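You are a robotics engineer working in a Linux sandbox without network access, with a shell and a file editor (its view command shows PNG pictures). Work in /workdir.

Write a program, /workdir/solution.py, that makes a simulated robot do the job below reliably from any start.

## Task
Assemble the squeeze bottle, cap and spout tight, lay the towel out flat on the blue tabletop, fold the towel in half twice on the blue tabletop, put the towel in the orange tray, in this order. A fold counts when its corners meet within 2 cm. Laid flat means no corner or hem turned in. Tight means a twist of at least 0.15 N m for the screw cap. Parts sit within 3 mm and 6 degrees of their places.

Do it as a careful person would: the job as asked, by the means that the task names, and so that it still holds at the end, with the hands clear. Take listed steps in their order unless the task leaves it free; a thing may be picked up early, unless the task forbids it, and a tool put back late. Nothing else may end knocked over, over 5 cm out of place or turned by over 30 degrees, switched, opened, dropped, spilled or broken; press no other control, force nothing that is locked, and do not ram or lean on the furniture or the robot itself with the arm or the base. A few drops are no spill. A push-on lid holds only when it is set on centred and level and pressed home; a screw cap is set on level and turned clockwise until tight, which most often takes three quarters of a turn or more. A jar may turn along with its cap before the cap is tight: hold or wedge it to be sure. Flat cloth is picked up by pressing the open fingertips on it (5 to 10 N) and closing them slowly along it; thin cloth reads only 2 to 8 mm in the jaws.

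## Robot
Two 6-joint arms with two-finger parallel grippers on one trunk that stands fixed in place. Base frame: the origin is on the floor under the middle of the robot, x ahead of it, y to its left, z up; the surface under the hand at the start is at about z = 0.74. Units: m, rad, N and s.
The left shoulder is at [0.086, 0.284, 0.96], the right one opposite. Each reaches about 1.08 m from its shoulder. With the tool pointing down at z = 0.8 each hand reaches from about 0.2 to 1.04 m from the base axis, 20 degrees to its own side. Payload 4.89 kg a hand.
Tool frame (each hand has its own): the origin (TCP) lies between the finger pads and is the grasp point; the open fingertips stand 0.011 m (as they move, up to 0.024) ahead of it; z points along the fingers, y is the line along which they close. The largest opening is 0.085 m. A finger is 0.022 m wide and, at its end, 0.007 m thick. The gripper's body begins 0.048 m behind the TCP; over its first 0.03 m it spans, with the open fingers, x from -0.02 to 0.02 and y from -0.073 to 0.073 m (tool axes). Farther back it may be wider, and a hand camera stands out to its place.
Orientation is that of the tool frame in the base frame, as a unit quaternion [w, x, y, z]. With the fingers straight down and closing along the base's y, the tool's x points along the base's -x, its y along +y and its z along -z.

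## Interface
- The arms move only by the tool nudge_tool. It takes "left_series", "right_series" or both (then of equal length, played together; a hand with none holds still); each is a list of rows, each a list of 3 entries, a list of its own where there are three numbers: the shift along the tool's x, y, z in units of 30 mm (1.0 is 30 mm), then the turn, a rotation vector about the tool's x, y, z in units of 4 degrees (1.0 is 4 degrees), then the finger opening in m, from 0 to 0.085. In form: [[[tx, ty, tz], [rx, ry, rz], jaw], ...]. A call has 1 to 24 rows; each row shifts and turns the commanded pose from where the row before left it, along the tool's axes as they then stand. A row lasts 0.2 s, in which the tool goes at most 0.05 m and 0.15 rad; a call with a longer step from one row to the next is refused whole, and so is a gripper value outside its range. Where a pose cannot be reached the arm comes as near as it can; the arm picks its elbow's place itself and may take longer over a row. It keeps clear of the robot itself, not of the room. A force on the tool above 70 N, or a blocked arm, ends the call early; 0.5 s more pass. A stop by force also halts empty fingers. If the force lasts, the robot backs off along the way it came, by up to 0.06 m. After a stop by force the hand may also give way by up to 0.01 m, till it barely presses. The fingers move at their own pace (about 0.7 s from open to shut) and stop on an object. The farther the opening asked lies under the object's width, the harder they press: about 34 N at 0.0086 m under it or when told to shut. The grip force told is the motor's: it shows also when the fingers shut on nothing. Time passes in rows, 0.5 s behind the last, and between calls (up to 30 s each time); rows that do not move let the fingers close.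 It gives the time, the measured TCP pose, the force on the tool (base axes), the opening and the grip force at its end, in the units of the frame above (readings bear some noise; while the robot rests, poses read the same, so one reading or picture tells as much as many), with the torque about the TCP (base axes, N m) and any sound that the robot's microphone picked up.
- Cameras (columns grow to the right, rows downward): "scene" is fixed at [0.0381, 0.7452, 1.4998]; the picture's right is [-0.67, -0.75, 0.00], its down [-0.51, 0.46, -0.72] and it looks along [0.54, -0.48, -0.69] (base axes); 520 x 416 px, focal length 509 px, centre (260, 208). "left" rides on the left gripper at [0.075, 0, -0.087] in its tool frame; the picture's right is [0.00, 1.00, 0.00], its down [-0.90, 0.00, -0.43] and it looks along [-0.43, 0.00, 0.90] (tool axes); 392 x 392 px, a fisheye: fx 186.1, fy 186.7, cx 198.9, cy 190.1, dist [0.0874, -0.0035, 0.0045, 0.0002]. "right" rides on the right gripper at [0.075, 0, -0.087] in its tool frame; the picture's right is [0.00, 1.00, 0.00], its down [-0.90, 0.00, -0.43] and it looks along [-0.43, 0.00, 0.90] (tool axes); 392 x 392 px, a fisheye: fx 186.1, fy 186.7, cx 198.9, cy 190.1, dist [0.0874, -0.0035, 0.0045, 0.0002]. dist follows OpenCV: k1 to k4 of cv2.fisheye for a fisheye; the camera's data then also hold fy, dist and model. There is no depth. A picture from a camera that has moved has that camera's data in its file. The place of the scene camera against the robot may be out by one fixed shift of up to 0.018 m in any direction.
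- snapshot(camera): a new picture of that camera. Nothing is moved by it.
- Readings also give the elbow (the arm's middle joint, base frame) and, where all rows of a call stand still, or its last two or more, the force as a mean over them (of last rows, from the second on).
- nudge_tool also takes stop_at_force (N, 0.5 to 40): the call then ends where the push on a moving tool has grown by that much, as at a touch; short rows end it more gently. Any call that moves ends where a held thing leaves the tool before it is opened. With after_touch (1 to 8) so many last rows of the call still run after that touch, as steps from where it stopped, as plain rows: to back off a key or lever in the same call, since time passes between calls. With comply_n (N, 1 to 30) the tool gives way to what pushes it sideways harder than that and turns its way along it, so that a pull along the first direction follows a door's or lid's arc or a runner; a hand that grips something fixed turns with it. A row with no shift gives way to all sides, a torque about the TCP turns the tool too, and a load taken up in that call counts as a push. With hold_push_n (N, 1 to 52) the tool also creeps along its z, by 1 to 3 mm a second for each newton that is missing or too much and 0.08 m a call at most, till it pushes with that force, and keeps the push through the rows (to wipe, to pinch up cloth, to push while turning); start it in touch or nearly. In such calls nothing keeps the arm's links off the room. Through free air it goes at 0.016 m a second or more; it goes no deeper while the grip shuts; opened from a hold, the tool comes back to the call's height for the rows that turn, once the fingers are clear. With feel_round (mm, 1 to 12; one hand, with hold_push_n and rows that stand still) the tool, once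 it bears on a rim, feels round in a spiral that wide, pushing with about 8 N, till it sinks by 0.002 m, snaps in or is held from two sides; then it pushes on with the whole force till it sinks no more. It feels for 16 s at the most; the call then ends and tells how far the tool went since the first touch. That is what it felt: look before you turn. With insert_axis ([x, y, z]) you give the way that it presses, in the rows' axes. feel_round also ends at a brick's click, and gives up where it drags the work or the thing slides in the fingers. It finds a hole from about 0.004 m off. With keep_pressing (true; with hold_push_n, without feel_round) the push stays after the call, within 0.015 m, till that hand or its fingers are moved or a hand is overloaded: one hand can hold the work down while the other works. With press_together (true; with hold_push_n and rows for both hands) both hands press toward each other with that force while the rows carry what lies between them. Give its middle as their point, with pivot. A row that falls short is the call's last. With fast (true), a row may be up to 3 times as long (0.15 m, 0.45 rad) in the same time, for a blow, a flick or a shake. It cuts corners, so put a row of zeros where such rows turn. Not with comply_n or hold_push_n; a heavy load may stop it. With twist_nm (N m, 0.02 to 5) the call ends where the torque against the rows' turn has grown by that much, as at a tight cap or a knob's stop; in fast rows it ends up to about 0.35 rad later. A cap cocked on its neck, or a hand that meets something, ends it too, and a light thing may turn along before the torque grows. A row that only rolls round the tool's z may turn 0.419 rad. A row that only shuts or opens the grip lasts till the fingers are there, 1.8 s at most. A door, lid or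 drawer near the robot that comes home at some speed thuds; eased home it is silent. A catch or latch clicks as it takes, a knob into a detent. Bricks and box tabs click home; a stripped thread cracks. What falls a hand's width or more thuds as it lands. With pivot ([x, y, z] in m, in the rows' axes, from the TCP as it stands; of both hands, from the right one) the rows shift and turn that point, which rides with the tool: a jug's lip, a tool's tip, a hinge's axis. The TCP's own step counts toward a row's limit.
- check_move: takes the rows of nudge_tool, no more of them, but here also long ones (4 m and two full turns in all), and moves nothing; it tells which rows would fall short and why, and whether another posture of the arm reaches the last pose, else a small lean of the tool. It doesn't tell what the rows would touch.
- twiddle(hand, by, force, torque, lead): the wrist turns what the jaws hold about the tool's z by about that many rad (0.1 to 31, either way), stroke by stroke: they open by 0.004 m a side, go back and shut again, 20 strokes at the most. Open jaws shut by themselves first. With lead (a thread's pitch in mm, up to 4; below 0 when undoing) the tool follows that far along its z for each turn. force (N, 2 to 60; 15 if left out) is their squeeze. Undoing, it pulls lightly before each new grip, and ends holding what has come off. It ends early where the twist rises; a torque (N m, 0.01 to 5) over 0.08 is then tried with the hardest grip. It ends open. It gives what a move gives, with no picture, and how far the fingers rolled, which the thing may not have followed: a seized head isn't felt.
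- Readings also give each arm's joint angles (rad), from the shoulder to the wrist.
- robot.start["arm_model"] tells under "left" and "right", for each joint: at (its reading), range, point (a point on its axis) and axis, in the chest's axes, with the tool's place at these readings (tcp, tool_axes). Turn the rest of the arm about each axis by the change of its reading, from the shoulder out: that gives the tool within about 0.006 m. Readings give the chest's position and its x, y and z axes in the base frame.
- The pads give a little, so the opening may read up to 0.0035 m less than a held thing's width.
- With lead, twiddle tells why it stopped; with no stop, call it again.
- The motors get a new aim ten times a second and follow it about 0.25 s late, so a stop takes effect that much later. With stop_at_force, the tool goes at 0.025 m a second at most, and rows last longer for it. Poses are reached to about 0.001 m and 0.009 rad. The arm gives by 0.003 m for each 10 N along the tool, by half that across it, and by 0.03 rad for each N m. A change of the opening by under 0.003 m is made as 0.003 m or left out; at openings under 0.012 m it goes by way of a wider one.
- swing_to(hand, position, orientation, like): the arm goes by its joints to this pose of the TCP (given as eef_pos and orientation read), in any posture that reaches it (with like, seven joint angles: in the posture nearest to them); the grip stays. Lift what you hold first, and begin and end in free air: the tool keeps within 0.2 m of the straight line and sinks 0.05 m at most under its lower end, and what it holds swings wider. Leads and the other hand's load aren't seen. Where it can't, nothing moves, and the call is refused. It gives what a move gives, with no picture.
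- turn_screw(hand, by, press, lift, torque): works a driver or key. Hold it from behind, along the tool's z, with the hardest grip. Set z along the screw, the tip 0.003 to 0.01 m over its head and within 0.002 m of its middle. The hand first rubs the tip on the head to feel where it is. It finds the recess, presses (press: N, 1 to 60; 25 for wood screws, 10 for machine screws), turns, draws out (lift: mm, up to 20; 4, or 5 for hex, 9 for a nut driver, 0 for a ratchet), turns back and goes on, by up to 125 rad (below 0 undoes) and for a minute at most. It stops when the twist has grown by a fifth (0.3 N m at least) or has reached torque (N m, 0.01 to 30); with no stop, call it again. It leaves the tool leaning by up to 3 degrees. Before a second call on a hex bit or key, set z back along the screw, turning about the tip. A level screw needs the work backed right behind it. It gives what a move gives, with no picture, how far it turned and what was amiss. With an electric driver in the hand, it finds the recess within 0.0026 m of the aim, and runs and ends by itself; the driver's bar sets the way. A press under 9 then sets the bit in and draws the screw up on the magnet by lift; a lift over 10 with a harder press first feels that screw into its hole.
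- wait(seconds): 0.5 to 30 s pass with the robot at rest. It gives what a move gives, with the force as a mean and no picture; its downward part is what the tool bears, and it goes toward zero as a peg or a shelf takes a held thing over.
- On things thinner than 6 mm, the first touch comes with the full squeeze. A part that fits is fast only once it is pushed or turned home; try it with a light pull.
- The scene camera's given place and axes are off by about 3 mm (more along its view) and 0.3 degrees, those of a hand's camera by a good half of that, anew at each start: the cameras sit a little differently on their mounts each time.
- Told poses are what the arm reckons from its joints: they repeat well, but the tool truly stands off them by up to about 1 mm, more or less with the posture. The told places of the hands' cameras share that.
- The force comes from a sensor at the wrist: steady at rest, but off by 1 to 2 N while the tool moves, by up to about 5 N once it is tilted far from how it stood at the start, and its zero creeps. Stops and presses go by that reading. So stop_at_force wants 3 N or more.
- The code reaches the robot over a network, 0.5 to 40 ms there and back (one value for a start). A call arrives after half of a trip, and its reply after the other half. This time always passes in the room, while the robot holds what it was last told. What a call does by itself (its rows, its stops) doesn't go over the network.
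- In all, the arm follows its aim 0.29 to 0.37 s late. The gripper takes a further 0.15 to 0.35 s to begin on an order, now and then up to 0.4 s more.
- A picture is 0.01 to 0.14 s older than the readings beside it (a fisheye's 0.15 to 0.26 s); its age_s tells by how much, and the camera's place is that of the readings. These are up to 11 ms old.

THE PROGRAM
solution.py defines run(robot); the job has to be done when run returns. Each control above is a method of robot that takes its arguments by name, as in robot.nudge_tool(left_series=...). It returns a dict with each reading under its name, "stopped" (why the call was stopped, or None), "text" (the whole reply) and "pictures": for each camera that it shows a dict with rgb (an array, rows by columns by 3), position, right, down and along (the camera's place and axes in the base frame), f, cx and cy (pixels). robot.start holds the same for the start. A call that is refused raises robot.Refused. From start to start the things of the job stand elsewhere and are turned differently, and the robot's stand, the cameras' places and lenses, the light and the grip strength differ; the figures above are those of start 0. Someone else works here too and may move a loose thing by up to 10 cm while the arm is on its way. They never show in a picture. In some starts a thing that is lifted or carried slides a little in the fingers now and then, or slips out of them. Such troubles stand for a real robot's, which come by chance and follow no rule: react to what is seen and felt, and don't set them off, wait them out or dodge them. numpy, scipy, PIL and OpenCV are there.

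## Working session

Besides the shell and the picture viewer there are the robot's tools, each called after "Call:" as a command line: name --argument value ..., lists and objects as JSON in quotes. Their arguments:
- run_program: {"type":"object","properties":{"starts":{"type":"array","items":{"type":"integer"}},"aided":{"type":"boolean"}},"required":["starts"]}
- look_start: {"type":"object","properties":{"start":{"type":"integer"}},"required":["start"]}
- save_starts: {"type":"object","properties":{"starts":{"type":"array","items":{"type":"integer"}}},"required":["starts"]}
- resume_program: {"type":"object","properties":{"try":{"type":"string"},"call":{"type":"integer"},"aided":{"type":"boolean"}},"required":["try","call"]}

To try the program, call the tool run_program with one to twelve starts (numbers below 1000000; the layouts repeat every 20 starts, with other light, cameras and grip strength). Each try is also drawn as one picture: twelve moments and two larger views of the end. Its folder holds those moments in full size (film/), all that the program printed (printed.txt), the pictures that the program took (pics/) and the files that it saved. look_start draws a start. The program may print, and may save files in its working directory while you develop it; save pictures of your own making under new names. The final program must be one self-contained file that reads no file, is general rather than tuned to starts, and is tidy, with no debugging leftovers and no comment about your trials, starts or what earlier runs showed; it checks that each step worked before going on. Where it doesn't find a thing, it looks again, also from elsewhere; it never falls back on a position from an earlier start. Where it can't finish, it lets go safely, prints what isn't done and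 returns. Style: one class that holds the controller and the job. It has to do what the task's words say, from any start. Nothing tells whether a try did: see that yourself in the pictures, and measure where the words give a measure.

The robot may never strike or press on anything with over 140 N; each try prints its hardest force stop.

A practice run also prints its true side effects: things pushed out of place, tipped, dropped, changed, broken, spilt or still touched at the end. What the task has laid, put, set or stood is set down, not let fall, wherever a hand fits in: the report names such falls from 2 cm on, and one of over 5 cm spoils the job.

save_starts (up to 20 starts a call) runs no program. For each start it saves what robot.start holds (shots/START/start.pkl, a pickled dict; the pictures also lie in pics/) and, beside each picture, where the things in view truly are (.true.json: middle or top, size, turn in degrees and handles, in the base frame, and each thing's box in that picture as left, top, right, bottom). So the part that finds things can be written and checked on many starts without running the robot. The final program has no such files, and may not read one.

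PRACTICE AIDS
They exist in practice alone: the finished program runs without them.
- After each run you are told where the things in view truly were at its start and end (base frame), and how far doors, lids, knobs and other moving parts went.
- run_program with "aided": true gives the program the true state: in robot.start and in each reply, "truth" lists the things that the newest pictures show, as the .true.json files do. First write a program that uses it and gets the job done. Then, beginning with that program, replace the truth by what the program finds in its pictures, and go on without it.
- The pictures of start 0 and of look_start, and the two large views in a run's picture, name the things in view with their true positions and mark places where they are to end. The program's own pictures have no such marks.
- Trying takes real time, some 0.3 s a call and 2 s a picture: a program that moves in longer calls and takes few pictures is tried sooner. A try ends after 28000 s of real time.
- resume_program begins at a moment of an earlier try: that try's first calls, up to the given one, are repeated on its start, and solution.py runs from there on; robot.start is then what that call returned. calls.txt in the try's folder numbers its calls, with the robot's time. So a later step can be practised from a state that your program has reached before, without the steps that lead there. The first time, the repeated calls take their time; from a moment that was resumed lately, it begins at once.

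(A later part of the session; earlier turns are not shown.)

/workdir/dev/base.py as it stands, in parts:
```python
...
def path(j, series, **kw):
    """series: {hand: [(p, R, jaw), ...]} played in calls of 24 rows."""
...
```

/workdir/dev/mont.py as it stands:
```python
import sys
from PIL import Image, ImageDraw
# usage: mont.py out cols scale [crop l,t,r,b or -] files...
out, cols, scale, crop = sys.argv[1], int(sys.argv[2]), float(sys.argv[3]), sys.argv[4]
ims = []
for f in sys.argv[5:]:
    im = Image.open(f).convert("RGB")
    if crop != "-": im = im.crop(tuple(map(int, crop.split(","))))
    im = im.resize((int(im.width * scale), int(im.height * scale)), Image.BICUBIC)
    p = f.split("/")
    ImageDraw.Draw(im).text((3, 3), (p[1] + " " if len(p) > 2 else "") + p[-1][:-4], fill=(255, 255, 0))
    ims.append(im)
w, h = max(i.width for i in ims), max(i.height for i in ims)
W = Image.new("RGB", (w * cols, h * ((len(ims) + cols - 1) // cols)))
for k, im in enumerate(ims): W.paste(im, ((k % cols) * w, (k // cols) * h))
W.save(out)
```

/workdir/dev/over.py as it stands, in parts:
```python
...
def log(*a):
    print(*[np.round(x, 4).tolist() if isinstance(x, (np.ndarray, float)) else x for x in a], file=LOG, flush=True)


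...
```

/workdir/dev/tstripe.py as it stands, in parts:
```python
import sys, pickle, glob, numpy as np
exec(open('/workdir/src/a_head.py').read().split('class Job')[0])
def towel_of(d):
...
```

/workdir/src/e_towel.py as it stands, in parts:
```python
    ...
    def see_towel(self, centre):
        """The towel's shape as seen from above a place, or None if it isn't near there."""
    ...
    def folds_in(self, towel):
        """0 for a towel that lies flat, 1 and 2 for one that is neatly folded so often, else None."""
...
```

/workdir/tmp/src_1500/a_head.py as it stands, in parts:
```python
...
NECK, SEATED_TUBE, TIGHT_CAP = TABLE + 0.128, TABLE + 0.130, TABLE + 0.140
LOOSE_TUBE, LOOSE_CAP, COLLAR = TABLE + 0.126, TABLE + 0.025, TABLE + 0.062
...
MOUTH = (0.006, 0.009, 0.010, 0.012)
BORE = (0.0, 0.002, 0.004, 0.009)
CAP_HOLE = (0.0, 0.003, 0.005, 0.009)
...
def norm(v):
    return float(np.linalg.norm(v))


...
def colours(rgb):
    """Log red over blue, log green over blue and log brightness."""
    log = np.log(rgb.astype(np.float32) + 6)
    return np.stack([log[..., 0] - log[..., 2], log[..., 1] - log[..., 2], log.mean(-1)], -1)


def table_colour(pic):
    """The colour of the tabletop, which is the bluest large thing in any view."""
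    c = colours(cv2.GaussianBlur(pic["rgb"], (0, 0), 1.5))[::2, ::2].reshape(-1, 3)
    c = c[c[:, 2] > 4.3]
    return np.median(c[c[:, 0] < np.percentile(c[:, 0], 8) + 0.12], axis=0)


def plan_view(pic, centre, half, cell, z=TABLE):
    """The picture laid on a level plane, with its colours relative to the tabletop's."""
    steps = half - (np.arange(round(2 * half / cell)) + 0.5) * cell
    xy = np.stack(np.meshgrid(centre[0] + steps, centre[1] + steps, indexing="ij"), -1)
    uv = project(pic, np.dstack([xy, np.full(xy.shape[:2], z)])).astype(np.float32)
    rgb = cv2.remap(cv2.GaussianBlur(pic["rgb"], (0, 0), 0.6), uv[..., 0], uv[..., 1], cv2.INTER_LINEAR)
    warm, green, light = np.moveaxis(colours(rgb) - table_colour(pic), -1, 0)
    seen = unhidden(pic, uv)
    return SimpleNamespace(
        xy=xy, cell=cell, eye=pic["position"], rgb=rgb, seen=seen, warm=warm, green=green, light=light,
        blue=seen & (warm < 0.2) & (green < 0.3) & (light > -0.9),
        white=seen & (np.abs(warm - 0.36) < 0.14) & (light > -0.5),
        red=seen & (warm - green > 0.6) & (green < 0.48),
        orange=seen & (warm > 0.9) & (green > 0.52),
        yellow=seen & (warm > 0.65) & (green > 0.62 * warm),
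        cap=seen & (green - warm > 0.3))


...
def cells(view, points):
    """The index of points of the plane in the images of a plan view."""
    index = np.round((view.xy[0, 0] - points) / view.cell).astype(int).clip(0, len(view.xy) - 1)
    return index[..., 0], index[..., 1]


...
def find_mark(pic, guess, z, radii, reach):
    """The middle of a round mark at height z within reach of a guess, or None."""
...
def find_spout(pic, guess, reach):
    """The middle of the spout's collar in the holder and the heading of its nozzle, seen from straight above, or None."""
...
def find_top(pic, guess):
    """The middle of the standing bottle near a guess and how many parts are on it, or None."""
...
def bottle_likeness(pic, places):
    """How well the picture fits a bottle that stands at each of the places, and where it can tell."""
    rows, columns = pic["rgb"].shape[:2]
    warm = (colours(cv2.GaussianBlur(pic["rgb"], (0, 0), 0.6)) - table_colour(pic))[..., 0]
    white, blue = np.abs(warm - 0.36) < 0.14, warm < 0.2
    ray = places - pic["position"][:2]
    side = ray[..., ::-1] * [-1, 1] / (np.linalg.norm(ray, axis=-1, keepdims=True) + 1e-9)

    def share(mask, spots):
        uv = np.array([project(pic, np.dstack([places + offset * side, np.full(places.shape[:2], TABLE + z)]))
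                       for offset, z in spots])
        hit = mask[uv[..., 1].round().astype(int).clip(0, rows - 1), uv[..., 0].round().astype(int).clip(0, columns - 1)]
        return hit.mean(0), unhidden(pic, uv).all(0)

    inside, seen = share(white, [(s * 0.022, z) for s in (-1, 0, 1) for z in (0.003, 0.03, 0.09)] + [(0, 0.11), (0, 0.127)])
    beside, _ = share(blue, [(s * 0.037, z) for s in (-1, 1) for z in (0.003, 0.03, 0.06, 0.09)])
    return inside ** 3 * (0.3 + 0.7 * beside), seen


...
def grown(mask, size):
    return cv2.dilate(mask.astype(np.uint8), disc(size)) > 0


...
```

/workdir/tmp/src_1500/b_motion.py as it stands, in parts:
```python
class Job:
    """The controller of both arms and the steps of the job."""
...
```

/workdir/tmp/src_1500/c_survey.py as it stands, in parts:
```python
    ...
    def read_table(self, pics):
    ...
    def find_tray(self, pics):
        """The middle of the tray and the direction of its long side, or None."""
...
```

View /workdir/tmp/v.png

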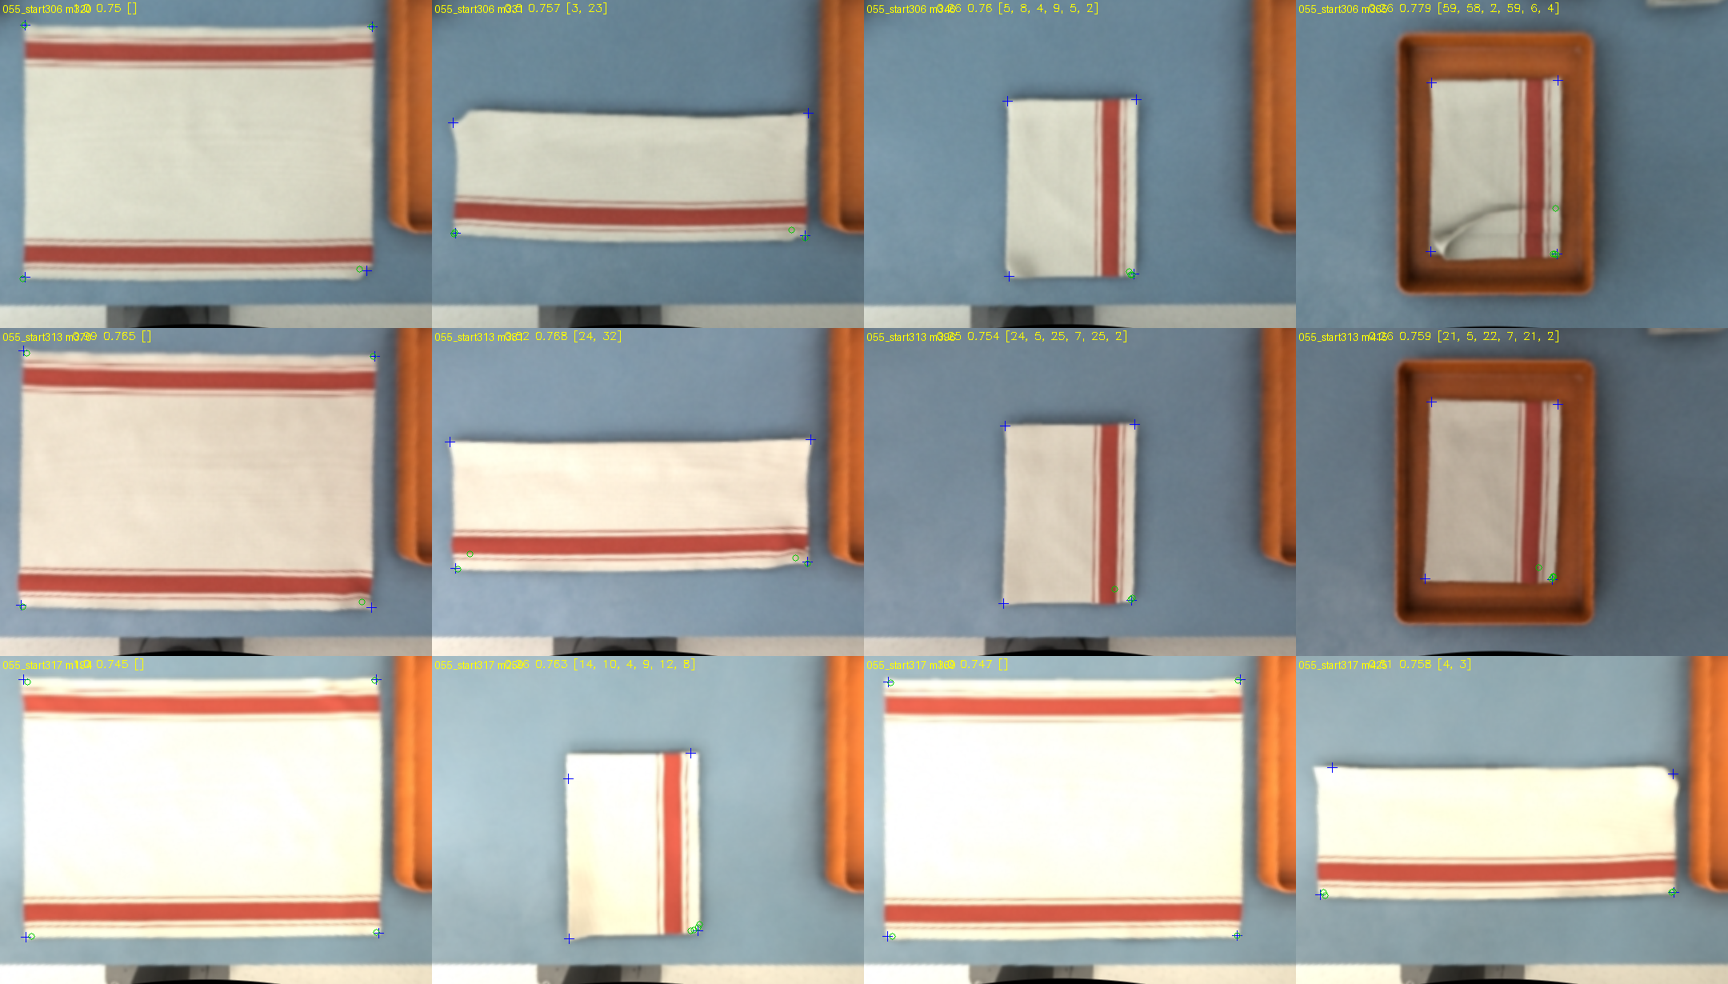

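```bash
cd /workdir; cat > dev/tcorner.py <<'E'
import glob,pickle,sys,os,re,numpy as np
for d in sorted(sum([glob.glob('runs/%s_start*'%r) for r in sys.argv[1:]],[])):
    L=open(d+'/log.txt').read().split('\n'); on=False
    for i,l in enumerate(L):
        if l.startswith('see') and ' folds ' in L[i+1]:
            st=L[i+1].split()[2]; n=int(l.split()[1])
            if st=='None' and not on: continue
            tr=pickle.load(open(d+'/p%03d.pkl'%n,'rb'))['truth']['towel']; own=np.array(tr['own_corners'])*1000
            if st=='0':
                m=own[:,:2].mean(0); tag=['FN'[int(p[0]<m[0])]+'RL'[int(p[1]>m[1])] for p in own]
                print('\n'+d[-3:],n,' '.join('%s%d'%(t,p[2]-740) for t,p in zip(tag,own)),end=' | '); on=True
            else:
                pairs=[(a,b) for a in range(4) for b in range(a) if np.linalg.norm(own[a]-own[b])<100]
                if len(pairs)==2: print(st[0],*['%s-%s%s'%(tag[a],tag[b],str((own[a]-own[b]).round().astype(int).tolist()).replace(' ','')) for a,b in pairs],end=' | ')
                elif len(pairs)==6:
                    g=max(np.linalg.norm(own[a]-own[b]) for a,b in pairs); o=own-np.median(own,0); o[:,2]=own[:,2]-740
                    print(st[0],n,'g%d'%g,*(['%s%s'%(tag[k],str(o[k].round().astype(int).tolist()).replace(' ','')) for k in np.argsort(-o[:,2])] if g>14 else []),end=' | ')
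                on=st!='None'
E
python3 dev/tcorner.py 055; python3 dev/mont.py tmp/v.png 4 1.2 150,40,480,400 runs/055_start306/m204.png runs/055_start300/m190.png runs/055_start300/m208.png runs/055_start303/m335.png
```

```text
300 177 NR1 FR1 FL1 NL1 | 1 FR-NR[-10,16,8] NL-FL[-11,-10,3] | N 208 g24 FR[0,0,17] NR[14,17,6] FL[-3,0,3] NL[0,0,1] | 
300 271 NL4 FL12 FR1 NR1 | 1 FL-NL[6,0,-5] NR-FR[-7,6,0] | 2 300 g10 | 2 319 g7 | 
303 287 NR1 FR1 FL1 NL10 | 1 FR-NR[5,1,-2] NL-FL[8,-13,11] | 2 314 g11 | N 335 g46 FR[2,2,17] FL[-2,-2,7] NR[18,36,5] NL[-2,-6,5] | 
303 471 NR1 FR1 FL1 NL12 | 1 FR-NR[6,2,-4] NL-FL[0,-5,13] | 2 498 g10 | 2 517 g10 | 
306 178 NR1 FR1 FL1 NL1 | 1 FR-NR[4,2,-1] NL-FL[-6,-4,2] | 2 204 g30 NL[0,-2,6] NR[18,-6,1] FR[0,18,1] FL[-7,2,1] | N 214 g30 NL[0,-2,6] NR[18,-6,1] FR[0,18,1] FL[-6,2,1] | 
306 320 NL2 FL5 FR1 NR10 | 1 FL-NL[2,-1,-2] NR-FR[10,17,11] | 2 346 g9 | 2 365 g59 NL[57,0,20] FL[-1,-2,9] FR[0,0,8] NR[0,2,5] | 
308 274 FR3 NR1 NL4 FL12 | 1 NR-FR[-5,4,1] FL-NL[5,0,-13] | 2 302 g9 | 2 323 g7 | 
309 164 NR1 FR1 FL1 NL1 | 1 FR-NR[4,3,-1] NL-FL[-6,-3,0] | 2 190 g9 | 2 209 g4 | 
310 173 NR1 FR1 FL1 NL1 | 1 FR-NR[2,1,-2] NL-FL[-4,0,1] | 2 199 g7 | 2 220 g5 | 
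313 222 NR1 FR1 FL1 NL1 | 1 FR-NR[2,2,-2] NL-FL[-5,-1,0] | 
313 370 NL1 FL6 FR1 NR25 | 1 FL-NL[19,-15,-2] NR-FR[7,15,27] | 2 396 g24 NL[-2,1,7] FL[11,21,4] FR[0,-1,3] NR[0,-1,1] | 2 415 g21 NL[-2,1,11] FL[12,17,8] FR[0,-1,7] NR[0,-1,5] | 
314 192 NR6 FR1 FL1 NL1 | 1 FR-NR[3,0,-7] NL-FL[-9,-3,0] | 2 218 g10 | 2 230 g12 | 2 250 g9 | 
315 174 NR1 FR1 FL4 NL1 | 1 FR-NR[4,1,-1] NL-FL[-6,-7,4] | 2 200 g11 | 2 219 g14 NL[-2,6,12] FL[-2,4,11] FR[2,-4,6] NR[4,-6,5] | 
317 233 NR7 FR1 FL4 NL2 | 1 FR-NR[5,0,-7] NL-FL[-7,-3,3] | N 259 g13 | 
317 412 NL1 FL8 FR1 NR1 | N FL-NL[4,2,0] NR-FR[-1,2,2] | 
318 244 NR2 FR1 FL1 NL1 | 1 FR-NR[6,1,-2] NL-FL[-4,-2,1] | 2 273 g12 | 2 294 g12 | 
```

View /workdir/tmp/v.png

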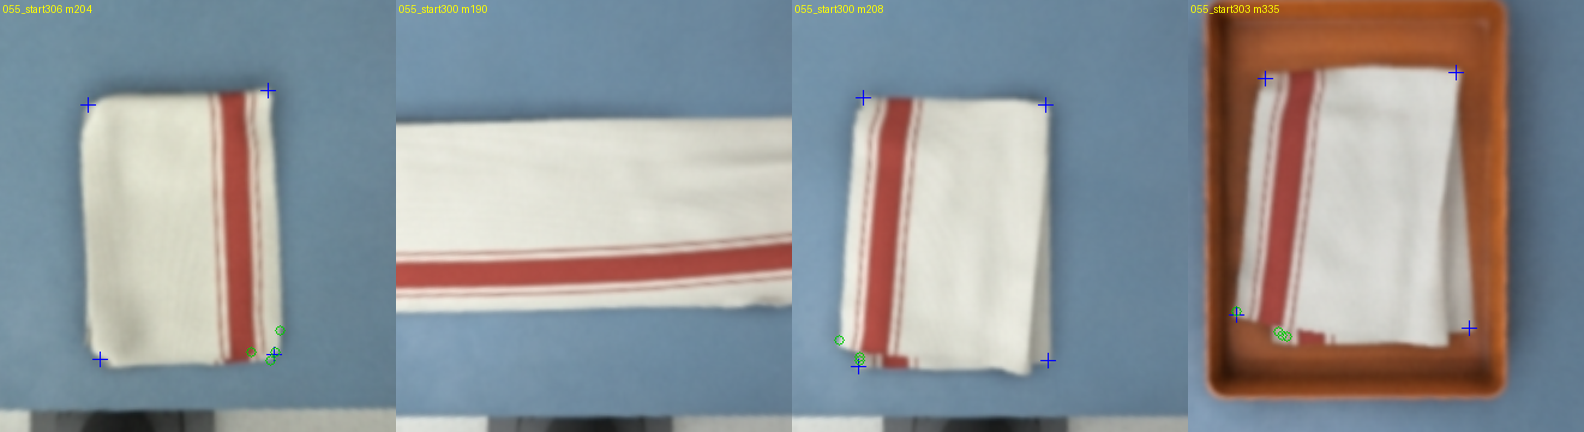

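```bash
cd /workdir; cat > dev/tset.py <<'E'
# collects every look at a flat, strip or folded towel into tmp/set.pkl
import glob, pickle, sys, os, numpy as np
out=[]
for f in sorted(glob.glob('runs/0[3-9]*_start*/m???.png')):
    p=os.path.dirname(f)+'/p'+os.path.basename(f)[1:4]+'.pkl'
    if not os.path.exists(p): continue
    d=pickle.load(open(p,'rb')); tr=d['truth'].get('towel')
    if not tr or 'tray' not in d['truth'] or not d.get('edge'): continue
    own=np.array(tr['own_corners']); g=[np.linalg.norm(own[i]-own[k]) for i in range(4) for k in range(i)]
    near=sorted(x for x in g if x<.12); lo=tr['lies_open']
    kind='flat' if lo>.93 else 'strip' if len(near)==2 and .45<lo<.58 and max(g)>.4 else 'fold' if len(near)==6 and .24<lo<.33 and tr['top_z']<.785 else None
    if kind:
        t=d['truth']['tray']
        out.append(dict(name=p[5:-4].replace('_start','_').replace('/p',':'),kind=kind,pic=d['pic'],edge=d['edge'],own=own,top=tr['top_z'],open=lo,gap=max(near) if near else 0,tray=np.array(t.get('centre',t.get('top'))[:2])))
pickle.dump(out,open('tmp/set.pkl','wb'))
for k in ('flat','strip','fold'): print(k,sum(o['kind']==k for o in out))
E
python3 dev/tset.py
cat > dev/tlib.py <<'E'
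import glob, pickle, sys
exec(''.join(open(f).read() for f in sorted(glob.glob('/workdir/src/[a-f]_*.py'))))
class J(Job):
    def __init__(s,d):
        s.d=d; s.edge=d['edge']; s.places={'tray':SimpleNamespace(middle=d['tray'],axis=np.array([1.,0]),length=.3,width=.225,height=.035)}
    def look_down(s,c): return s.d['pic']
SET=pickle.load(open('/workdir/tmp/set.pkl','rb'))
def seen(d):
    p=d['pic']['position']; j=J(d); t=j.see_towel(p[:2]); return j,t
def sheet(ims,cols,path='/workdir/tmp/v.png'):
    while len(ims)%cols: ims.append(ims[0]*0)
    cv2.imwrite(path,np.vstack([np.hstack(ims[i:i+cols]) for i in range(0,len(ims),cols)]))
E
cat > /tmp/a.py <<'E'
exec(open('/workdir/dev/tlib.py').read())
rows=[]
for d in SET:
    if d['kind']!='fold': continue
    j,t=seen(d)
    if t is None or t.fill<.93 or t.blunt>.02 or abs(t.depth-.228)>.014 or abs(t.breadth-.166)>.012: continue
    v=t.view; i,k=cells(v,t.middle); sl=np.s_[max(0,i-125):i+125,max(0,k-95):k+95]
    L=v.light-np.median(v.light[t.mask&~grown(v.red,9)])
    o=np.dstack([np.clip(190+L*700,0,255)]*3).astype(np.uint8); o[v.red]=(60,60,200); o[~t.mask]=(80,40,0)
    for p in d['own']:
        a,b=cells(v,p[:2]); cv2.circle(o,(int(b),int(a)),3,(0,220,0),1)
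    o=o[sl].copy(); f=j.folds_in(t)
    cv2.putText(o,'%d %s'%(d['gap']*1000,'ok' if f==2 else 'NO'),(60,120),0,.6,(255,0,255) if (f==2)!=(d['gap']<.02) else (0,120,0),2); cv2.putText(o,d['name'],(35,140),0,.4,(0,0,0))
    rows.append((d['gap'],cv2.resize(o,(152,200),interpolation=cv2.INTER_AREA)))
rows.sort(key=lambda r:r[0]); print(len(rows)); sheet([r[1] for r in rows],12)
E
python3 /tmp/a.py
```

```text
flat 112
strip 88
fold 118
92
```

View /workdir/tmp/v.png

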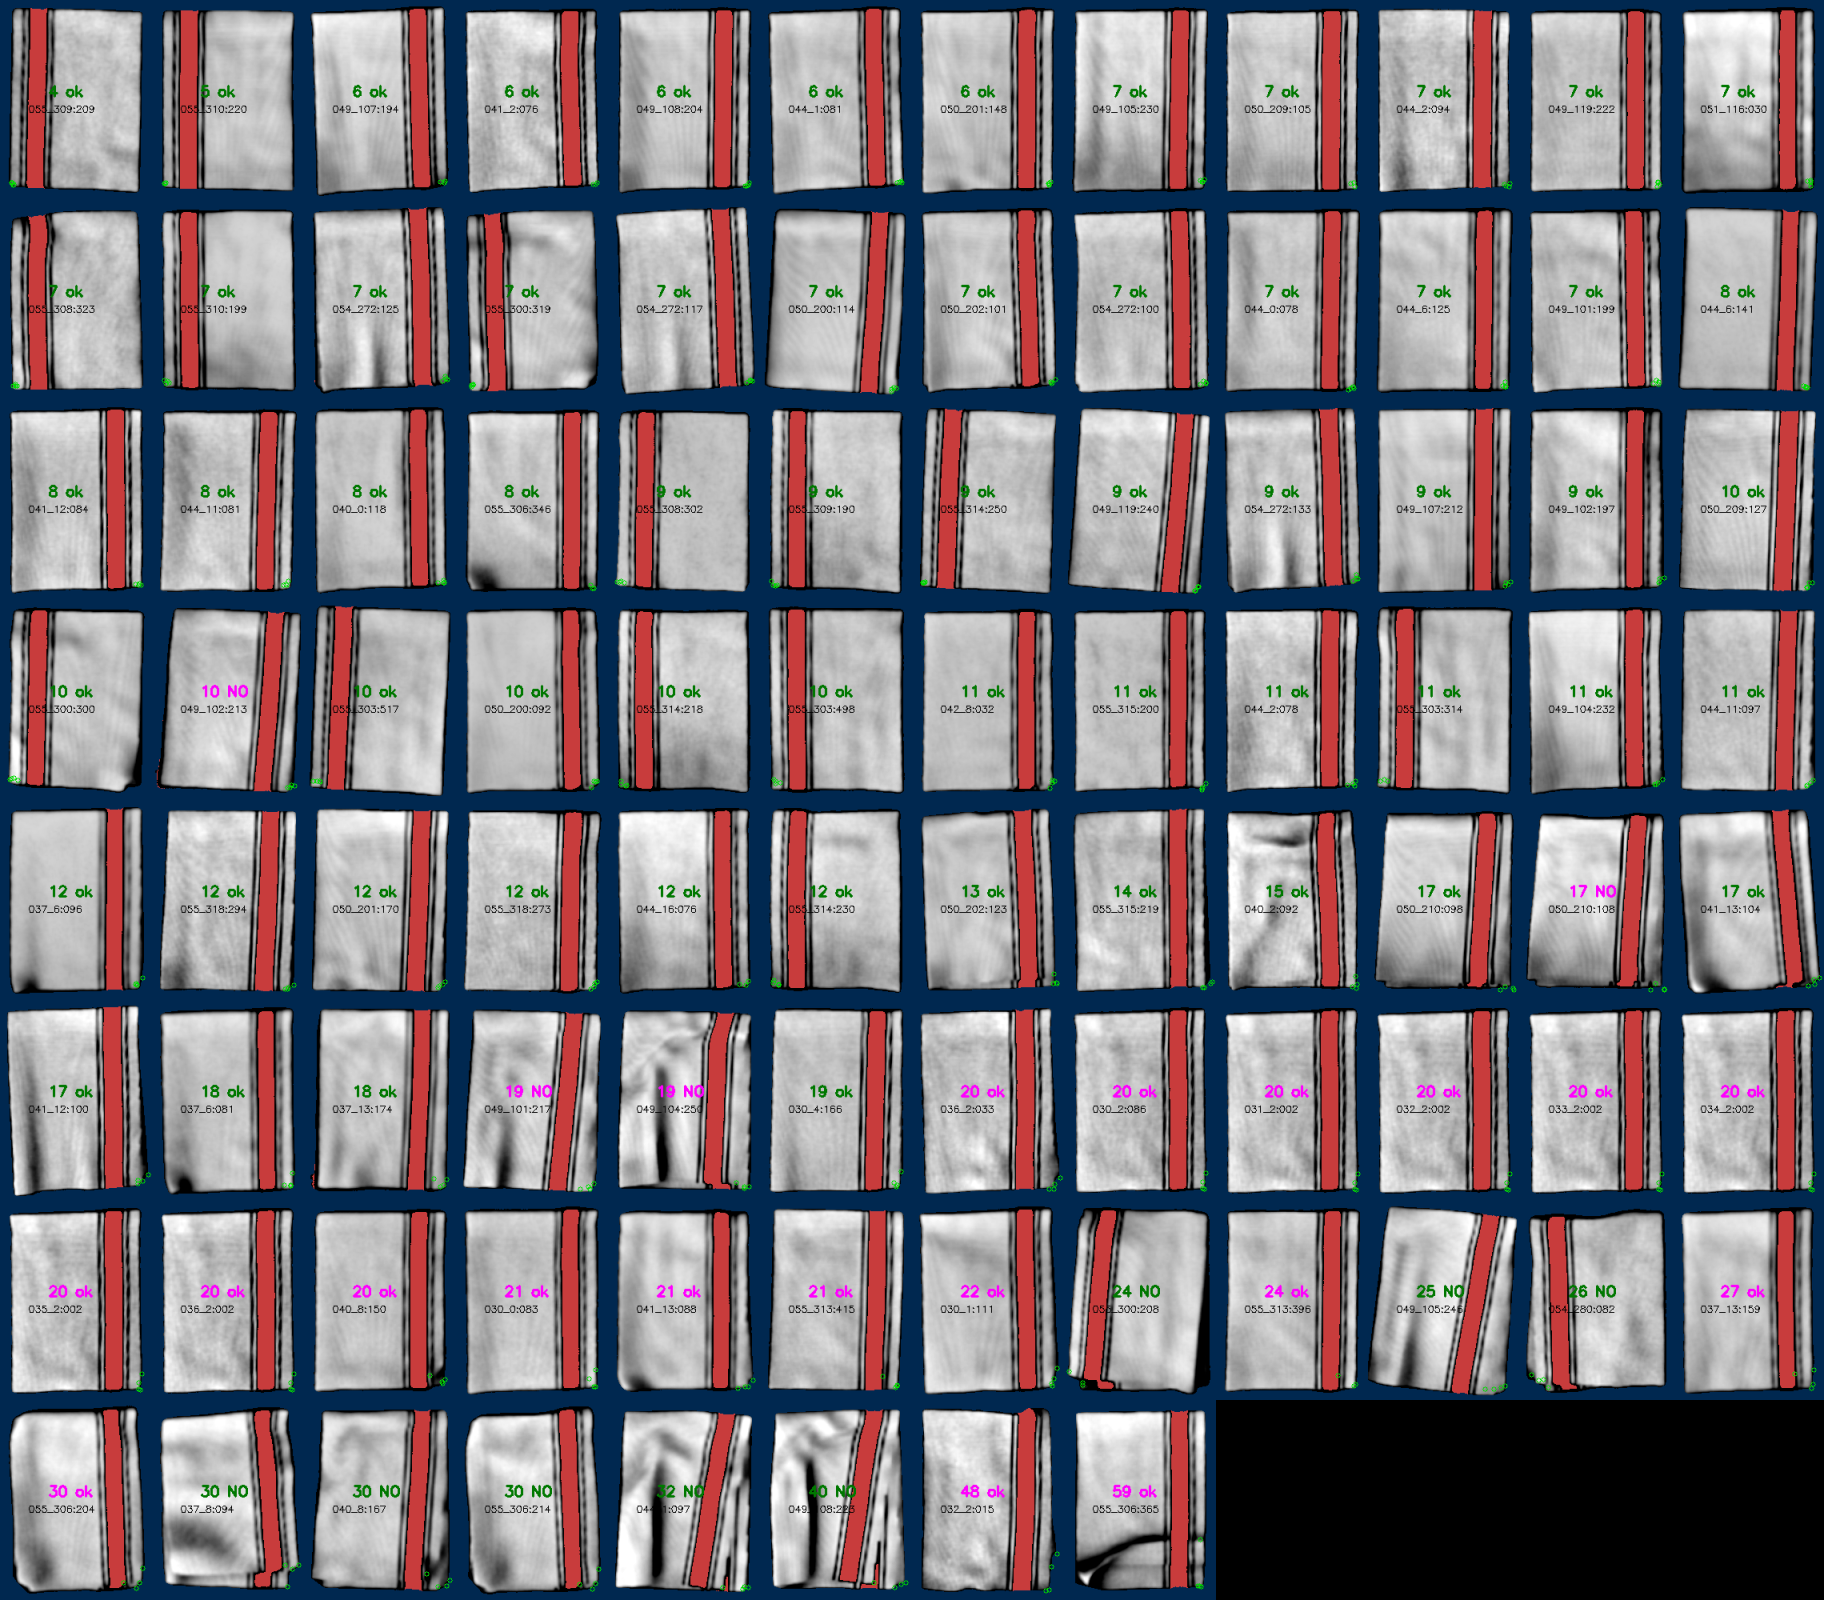

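```bash
cd /workdir; ls runs/*/k*.png 2>/dev/null | sed 's/runs\///' | tr '\n' ' ' | cut -c1-1500; python3 - <<'E'
import pickle,cv2,numpy as np
exec(open('/workdir/dev/tlib.py').read())
ims=[]
for n in (194,259,425):
    d=pickle.load(open('runs/055_start317/p%03d.pkl'%n,'rb'))
    v=plan_view(d['pic'],d['pic']['position'][:2]+[-.02,0],.28,.00125)
    if n==194: print(table_colour(d['pic']), d['pic']['rgb'][150,200], d['pic']['rgb'][30,200])
    ims.append(cv2.applyColorMap(np.clip(v.warm*600+60,0,255).astype(np.uint8),cv2.COLORMAP_JET))
    ims[-1][v.warm>.19]//=2
    w=v.light>.2; print(np.percentile(v.warm[w],[5,25,50,75]),np.percentile(v.light[w],[5,50,95]))
sheet(ims,3)
E
```

```text
021_start0/k002a.png 021_start0/k005b.png 021_start0/k013c.png 027_start0/k009left.png 027_start0/k010right.png 028_start0/k014.png 028_start0/k019.png 028_start0/k033a.png 042_start8/k013left.png 042_start8/k014right.png 042_start8/k017left.png 042_start8/k018right.png 042_start8/k021left.png 042_start8/k022right.png 
[-0.1613884  -0.03555918  5.20446   ] [255 255 245] [255 255 222]
[0.1613884  0.17683268 0.20045567 0.24526978] [0.23380613 0.34570694 0.36006021]
[0.1661272  0.18938398 0.24170971 0.33282375] [0.21598101 0.32028675 0.34835911]
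[0.21696663 0.25479841 0.28338099 0.33497858] [0.22904634 0.40852785 0.42941141]
```

View /workdir/tmp/v.png

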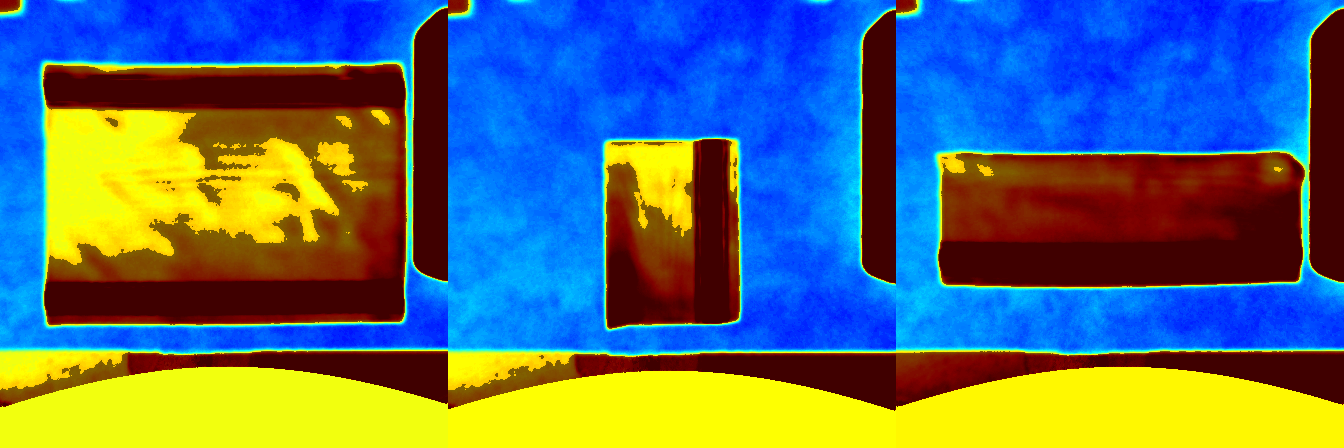

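```bash
cd /workdir; python3 dev/mont.py tmp/v.png 4 1.1 - runs/028_start0/k014.png runs/028_start0/k019.png runs/028_start0/k033a.png runs/021_start0/k005b.png; python3 - <<'E'
exec(open('/workdir/dev/tlib.py').read())
b={}
for d in SET: b[d['name'].split('_')[1].split(':')[0]]=table_colour(d['pic'])
v=np.array(list(b.values())); print(len(v)); print(np.sort(np.exp(v[:,2])-6).round()); print(np.sort(v[:,0]).round(2))
E
```

```text
61
[110. 111. 114. 117. 118. 120. 121. 122. 122. 122. 122. 124. 126. 126.
 126. 126. 127. 129. 130. 130. 130. 130. 131. 131. 131. 131. 132. 133.
 133. 133. 134. 134. 135. 135. 136. 136. 136. 138. 138. 139. 139. 140.
 140. 140. 142. 143. 144. 146. 146. 147. 150. 151. 152. 153. 154. 154.
 161. 162. 171. 175. 212.]
[-0.41 -0.39 -0.39 -0.39 -0.38 -0.38 -0.37 -0.36 -0.35 -0.35 -0.35 -0.35
 -0.34 -0.34 -0.34 -0.34 -0.32 -0.32 -0.31 -0.31 -0.31 -0.3  -0.3  -0.3
 -0.3  -0.3  -0.3  -0.3  -0.3  -0.3  -0.29 -0.29 -0.29 -0.28 -0.28 -0.27
 -0.27 -0.27 -0.26 -0.26 -0.25 -0.25 -0.24 -0.24 -0.23 -0.23 -0.23 -0.23
 -0.23 -0.22 -0.22 -0.21 -0.2  -0.19 -0.18 -0.18 -0.18 -0.17 -0.17 -0.17
 -0.16]
```

View /workdir/tmp/v.png

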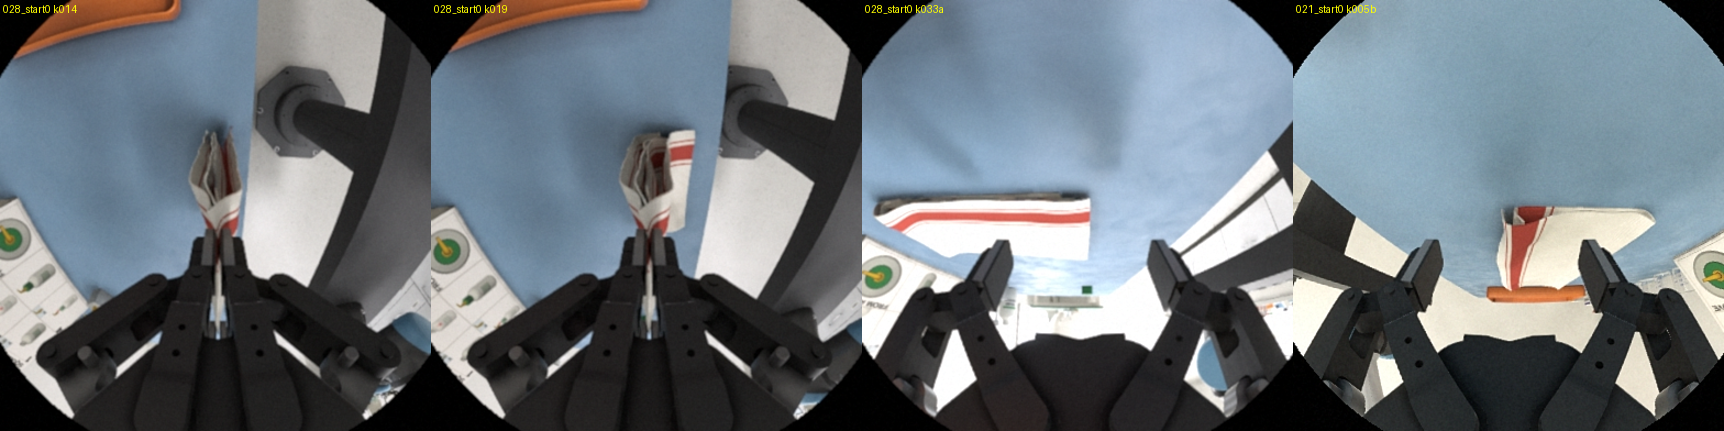

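```bash
cd /workdir; python3 - <<'E'
p='/workdir/src/a_head.py'; s=open(p).read()
s=s.replace('''def plan_view(pic''','''def tints(pic, rgb):
    """The colours of an image drawn from a picture, relative to the tabletop's; what is burnt out counts as white."""
    warm, green, light = np.moveaxis(colours(rgb) - table_colour(pic), -1, 0)
    return np.where(rgb[..., :2].min(-1) > 246, warm.clip(0.3), warm), green, light


def plan_view(pic''')
s=s.replace('''    warm, green, light = np.moveaxis(colours(rgb) - table_colour(pic), -1, 0)
    seen =''','''    warm, green, light = tints(pic, rgb)
    seen =''')
s=s.replace('''    warm = (colours(cv2.GaussianBlur(pic["rgb"], (0, 0), 0.6)) - table_colour(pic))[..., 0]
''','''    warm = tints(pic, cv2.GaussianBlur(pic["rgb"], (0, 0), 0.6))[0]
''')
open(p,'w').write(s)
E
cat > dev/tgain.py <<'E'
exec(open('/workdir/dev/tlib.py').read())
from multiprocessing import Pool
def gained(pic,level):
    if not level: return pic
    g=level/(np.exp(table_colour(pic)[2])-6)
    return dict(pic,rgb=np.clip(pic['rgb'].astype(np.float32)*g,0,255).astype(np.uint8))
def one(a):
    d,level=a; res=[]
    P=[(f,pickle.load(open(f,'rb'))) for f in sorted(glob.glob(d+'/p[01]*.pkl'))]
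    T=P[5][1]['truth']; j=Job.__new__(Job); j.places={}
    try:
        pics=[gained(p['pic'],level) if p['hand']==HAND_ else p['pic'] for f,p in P[:6]]
        j.read_table(pics); res.append(('tray',j.find_tray(pics) is not None))
        for k,n in (('cap','screw cap'),('spout','spout'),('bottle','squeeze bottle')):
            res.append(('lead '+k,any(norm(p-T[n]['centre'][:2])<.03 for p in j.leads[k])))
    except Exception as e: res.append(('exc',False))
    for f,p in P[6:]:
        if p['hand']!='left' or p['pos'][2]>1.05: continue
        pic=gained(p['pic'],level); T=p['truth']
        for n in ('squeeze bottle','screw cap','dip tube','spout'):
            if n not in T or T[n]['tilt']>5: continue
            c=np.array(T[n]['centre'])
            if n=='spout':
                if norm(c[:2]-[0,.075]-p['pos'][:2])<.03 and c[2]<.82 and find_spout(p['pic'],c[:2],.05): res.append((n,find_spout(pic,c[:2],.05) is not None))
            elif norm(c[:2]+[.02,0]-p['pos'][:2])<.02:
                if n=='squeeze bottle':
                    a0=find_top(p['pic'],c[:2]); a1=find_top(pic,c[:2])
                    if a0: res.append(('top%d'%a0[1],bool(a1 and a1[1]==a0[1] and norm(a1[0]-a0[0])<.001)))
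                elif c[2]<.808:
                    z,r=(LOOSE_CAP,CAP_HOLE) if n=='screw cap' else (LOOSE_TUBE,BORE)
                    if find_mark(p['pic'],c[:2],z,r,.03) is not None: res.append((n,find_mark(pic,c[:2],z,r,.03) is not None))
    return res
HAND_='left'
if __name__=='__main__':
    D=sorted(glob.glob('runs/055_start*'))
    for level in map(int,sys.argv[1:]):
        R=sum(Pool(8).map(one,[(d,level) for d in D]),[])
        print(level,{k:'%d/%d'%(sum(o for n,o in R if n==k),sum(n==k for n,o in R)) for k in sorted({n for n,o in R})})
E
nproc; time python3 dev/tgain.py 0 90 175 195 212; python3 - <<'E'
exec(open('/workdir/dev/tlib.py').read())
print([(d['name'],round(float(np.exp(table_colour(d['pic'])[2])-6))) for d in SET if table_colour(d['pic'])[2]>np.log(180)][:10])
L={}
for f in sorted(glob.glob('runs/0[45]*/p00[23].pkl')):
    p=pickle.load(open(f,'rb'))
    if p['hand']=='left' and p['pos'][2]>1.05: L[f.split('start')[1].split('/')[0]]=round(float(np.exp(table_colour(p['pic'])[2])-6))
print(sorted(L.values()))
E
```

```text
2
0 {'dip tube': '12/12', 'lead bottle': '12/12', 'lead cap': '12/12', 'lead spout': '12/12', 'screw cap': '19/19', 'spout': '25/25', 'top0': '68/68', 'top1': '40/40', 'top2': '24/24', 'top3': '11/11', 'tray': '12/12'}
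90 {'dip tube': '12/12', 'lead bottle': '12/12', 'lead cap': '12/12', 'lead spout': '12/12', 'screw cap': '19/19', 'spout': '25/25', 'top0': '68/68', 'top1': '40/40', 'top2': '24/24', 'top3': '11/11', 'tray': '12/12'}
175 {'dip tube': '12/12', 'lead bottle': '12/12', 'lead cap': '12/12', 'lead spout': '12/12', 'screw cap': '19/19', 'spout': '25/25', 'top0': '68/68', 'top1': '37/40', 'top2': '24/24', 'top3': '11/11', 'tray': '12/12'}
195 {'dip tube': '11/12', 'lead bottle': '12/12', 'lead cap': '12/12', 'lead spout': '12/12', 'screw cap': '19/19', 'spout': '25/25', 'top0': '68/68', 'top1': '33/40', 'top2': '24/24', 'top3': '11/11', 'tray': '12/12'}
212 {'dip tube': '10/12', 'lead bottle': '12/12', 'lead cap': '12/12', 'lead spout': '12/12', 'screw cap': '19/19', 'spout': '25/25', 'top0': '67/68', 'top1': '27/40', 'top2': '24/24', 'top3': '11/11', 'tray': '12/12'}
[('044_0:094', 175), ('050_207:050', 221), ('050_207:063', 224), ('050_207:074', 212), ('053_228:081', 177), ('055_317:194', 176), ('055_317:259', 178), ('055_317:369', 176)]
[103, 110, 114, 114, 117, 119, 119, 119, 119, 121, 122, 122, 125, 125, 126, 126, 127, 130, 133, 133, 134, 137, 139, 139, 140, 142, 145, 146, 146, 156]
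real	3m39.130s
user	6m40.369s
sys	0m28.994s
```

```bash
cd /workdir; cat > /tmp/a.py <<'E'
exec(open('/workdir/dev/tgain.py').read().split("def one")[0])
ims=[]
for d in sorted(glob.glob('runs/055_start*')):
    for f in sorted(glob.glob(d+'/p0[5-7]*.pkl')):
        p=pickle.load(open(f,'rb')); T=p['truth']; c=np.array(T['squeeze bottle']['centre'])
        if p['hand']=='left' and norm(c[:2]+[.02,0]-p['pos'][:2])<.02 and norm(np.array(T['dip tube']['centre'])-c)<.01:
            pic=gained(p['pic'],200); a=find_top(pic,c[:2])
            m=[find_mark(pic,c[:2],z,r,.03) for z,r in ((NECK,MOUTH),(SEATED_TUBE,BORE))]
            o=plan_view(pic,c[:2],.05,.0005,SEATED_TUBE).rgb[...,::-1].copy()
            cv2.putText(o,'%s %s'%(a and a[1],[x is not None for x in m]),(3,15),0,.45,(0,0,255)); ims.append(o); break
for d in SET:
    if d['name']=='050_207:063': ims.append(cv2.resize(d['pic']['rgb'][...,::-1],(200,200)))
sheet(ims,7)
E
python3 /tmp/a.py
```

```text
(no output)
```

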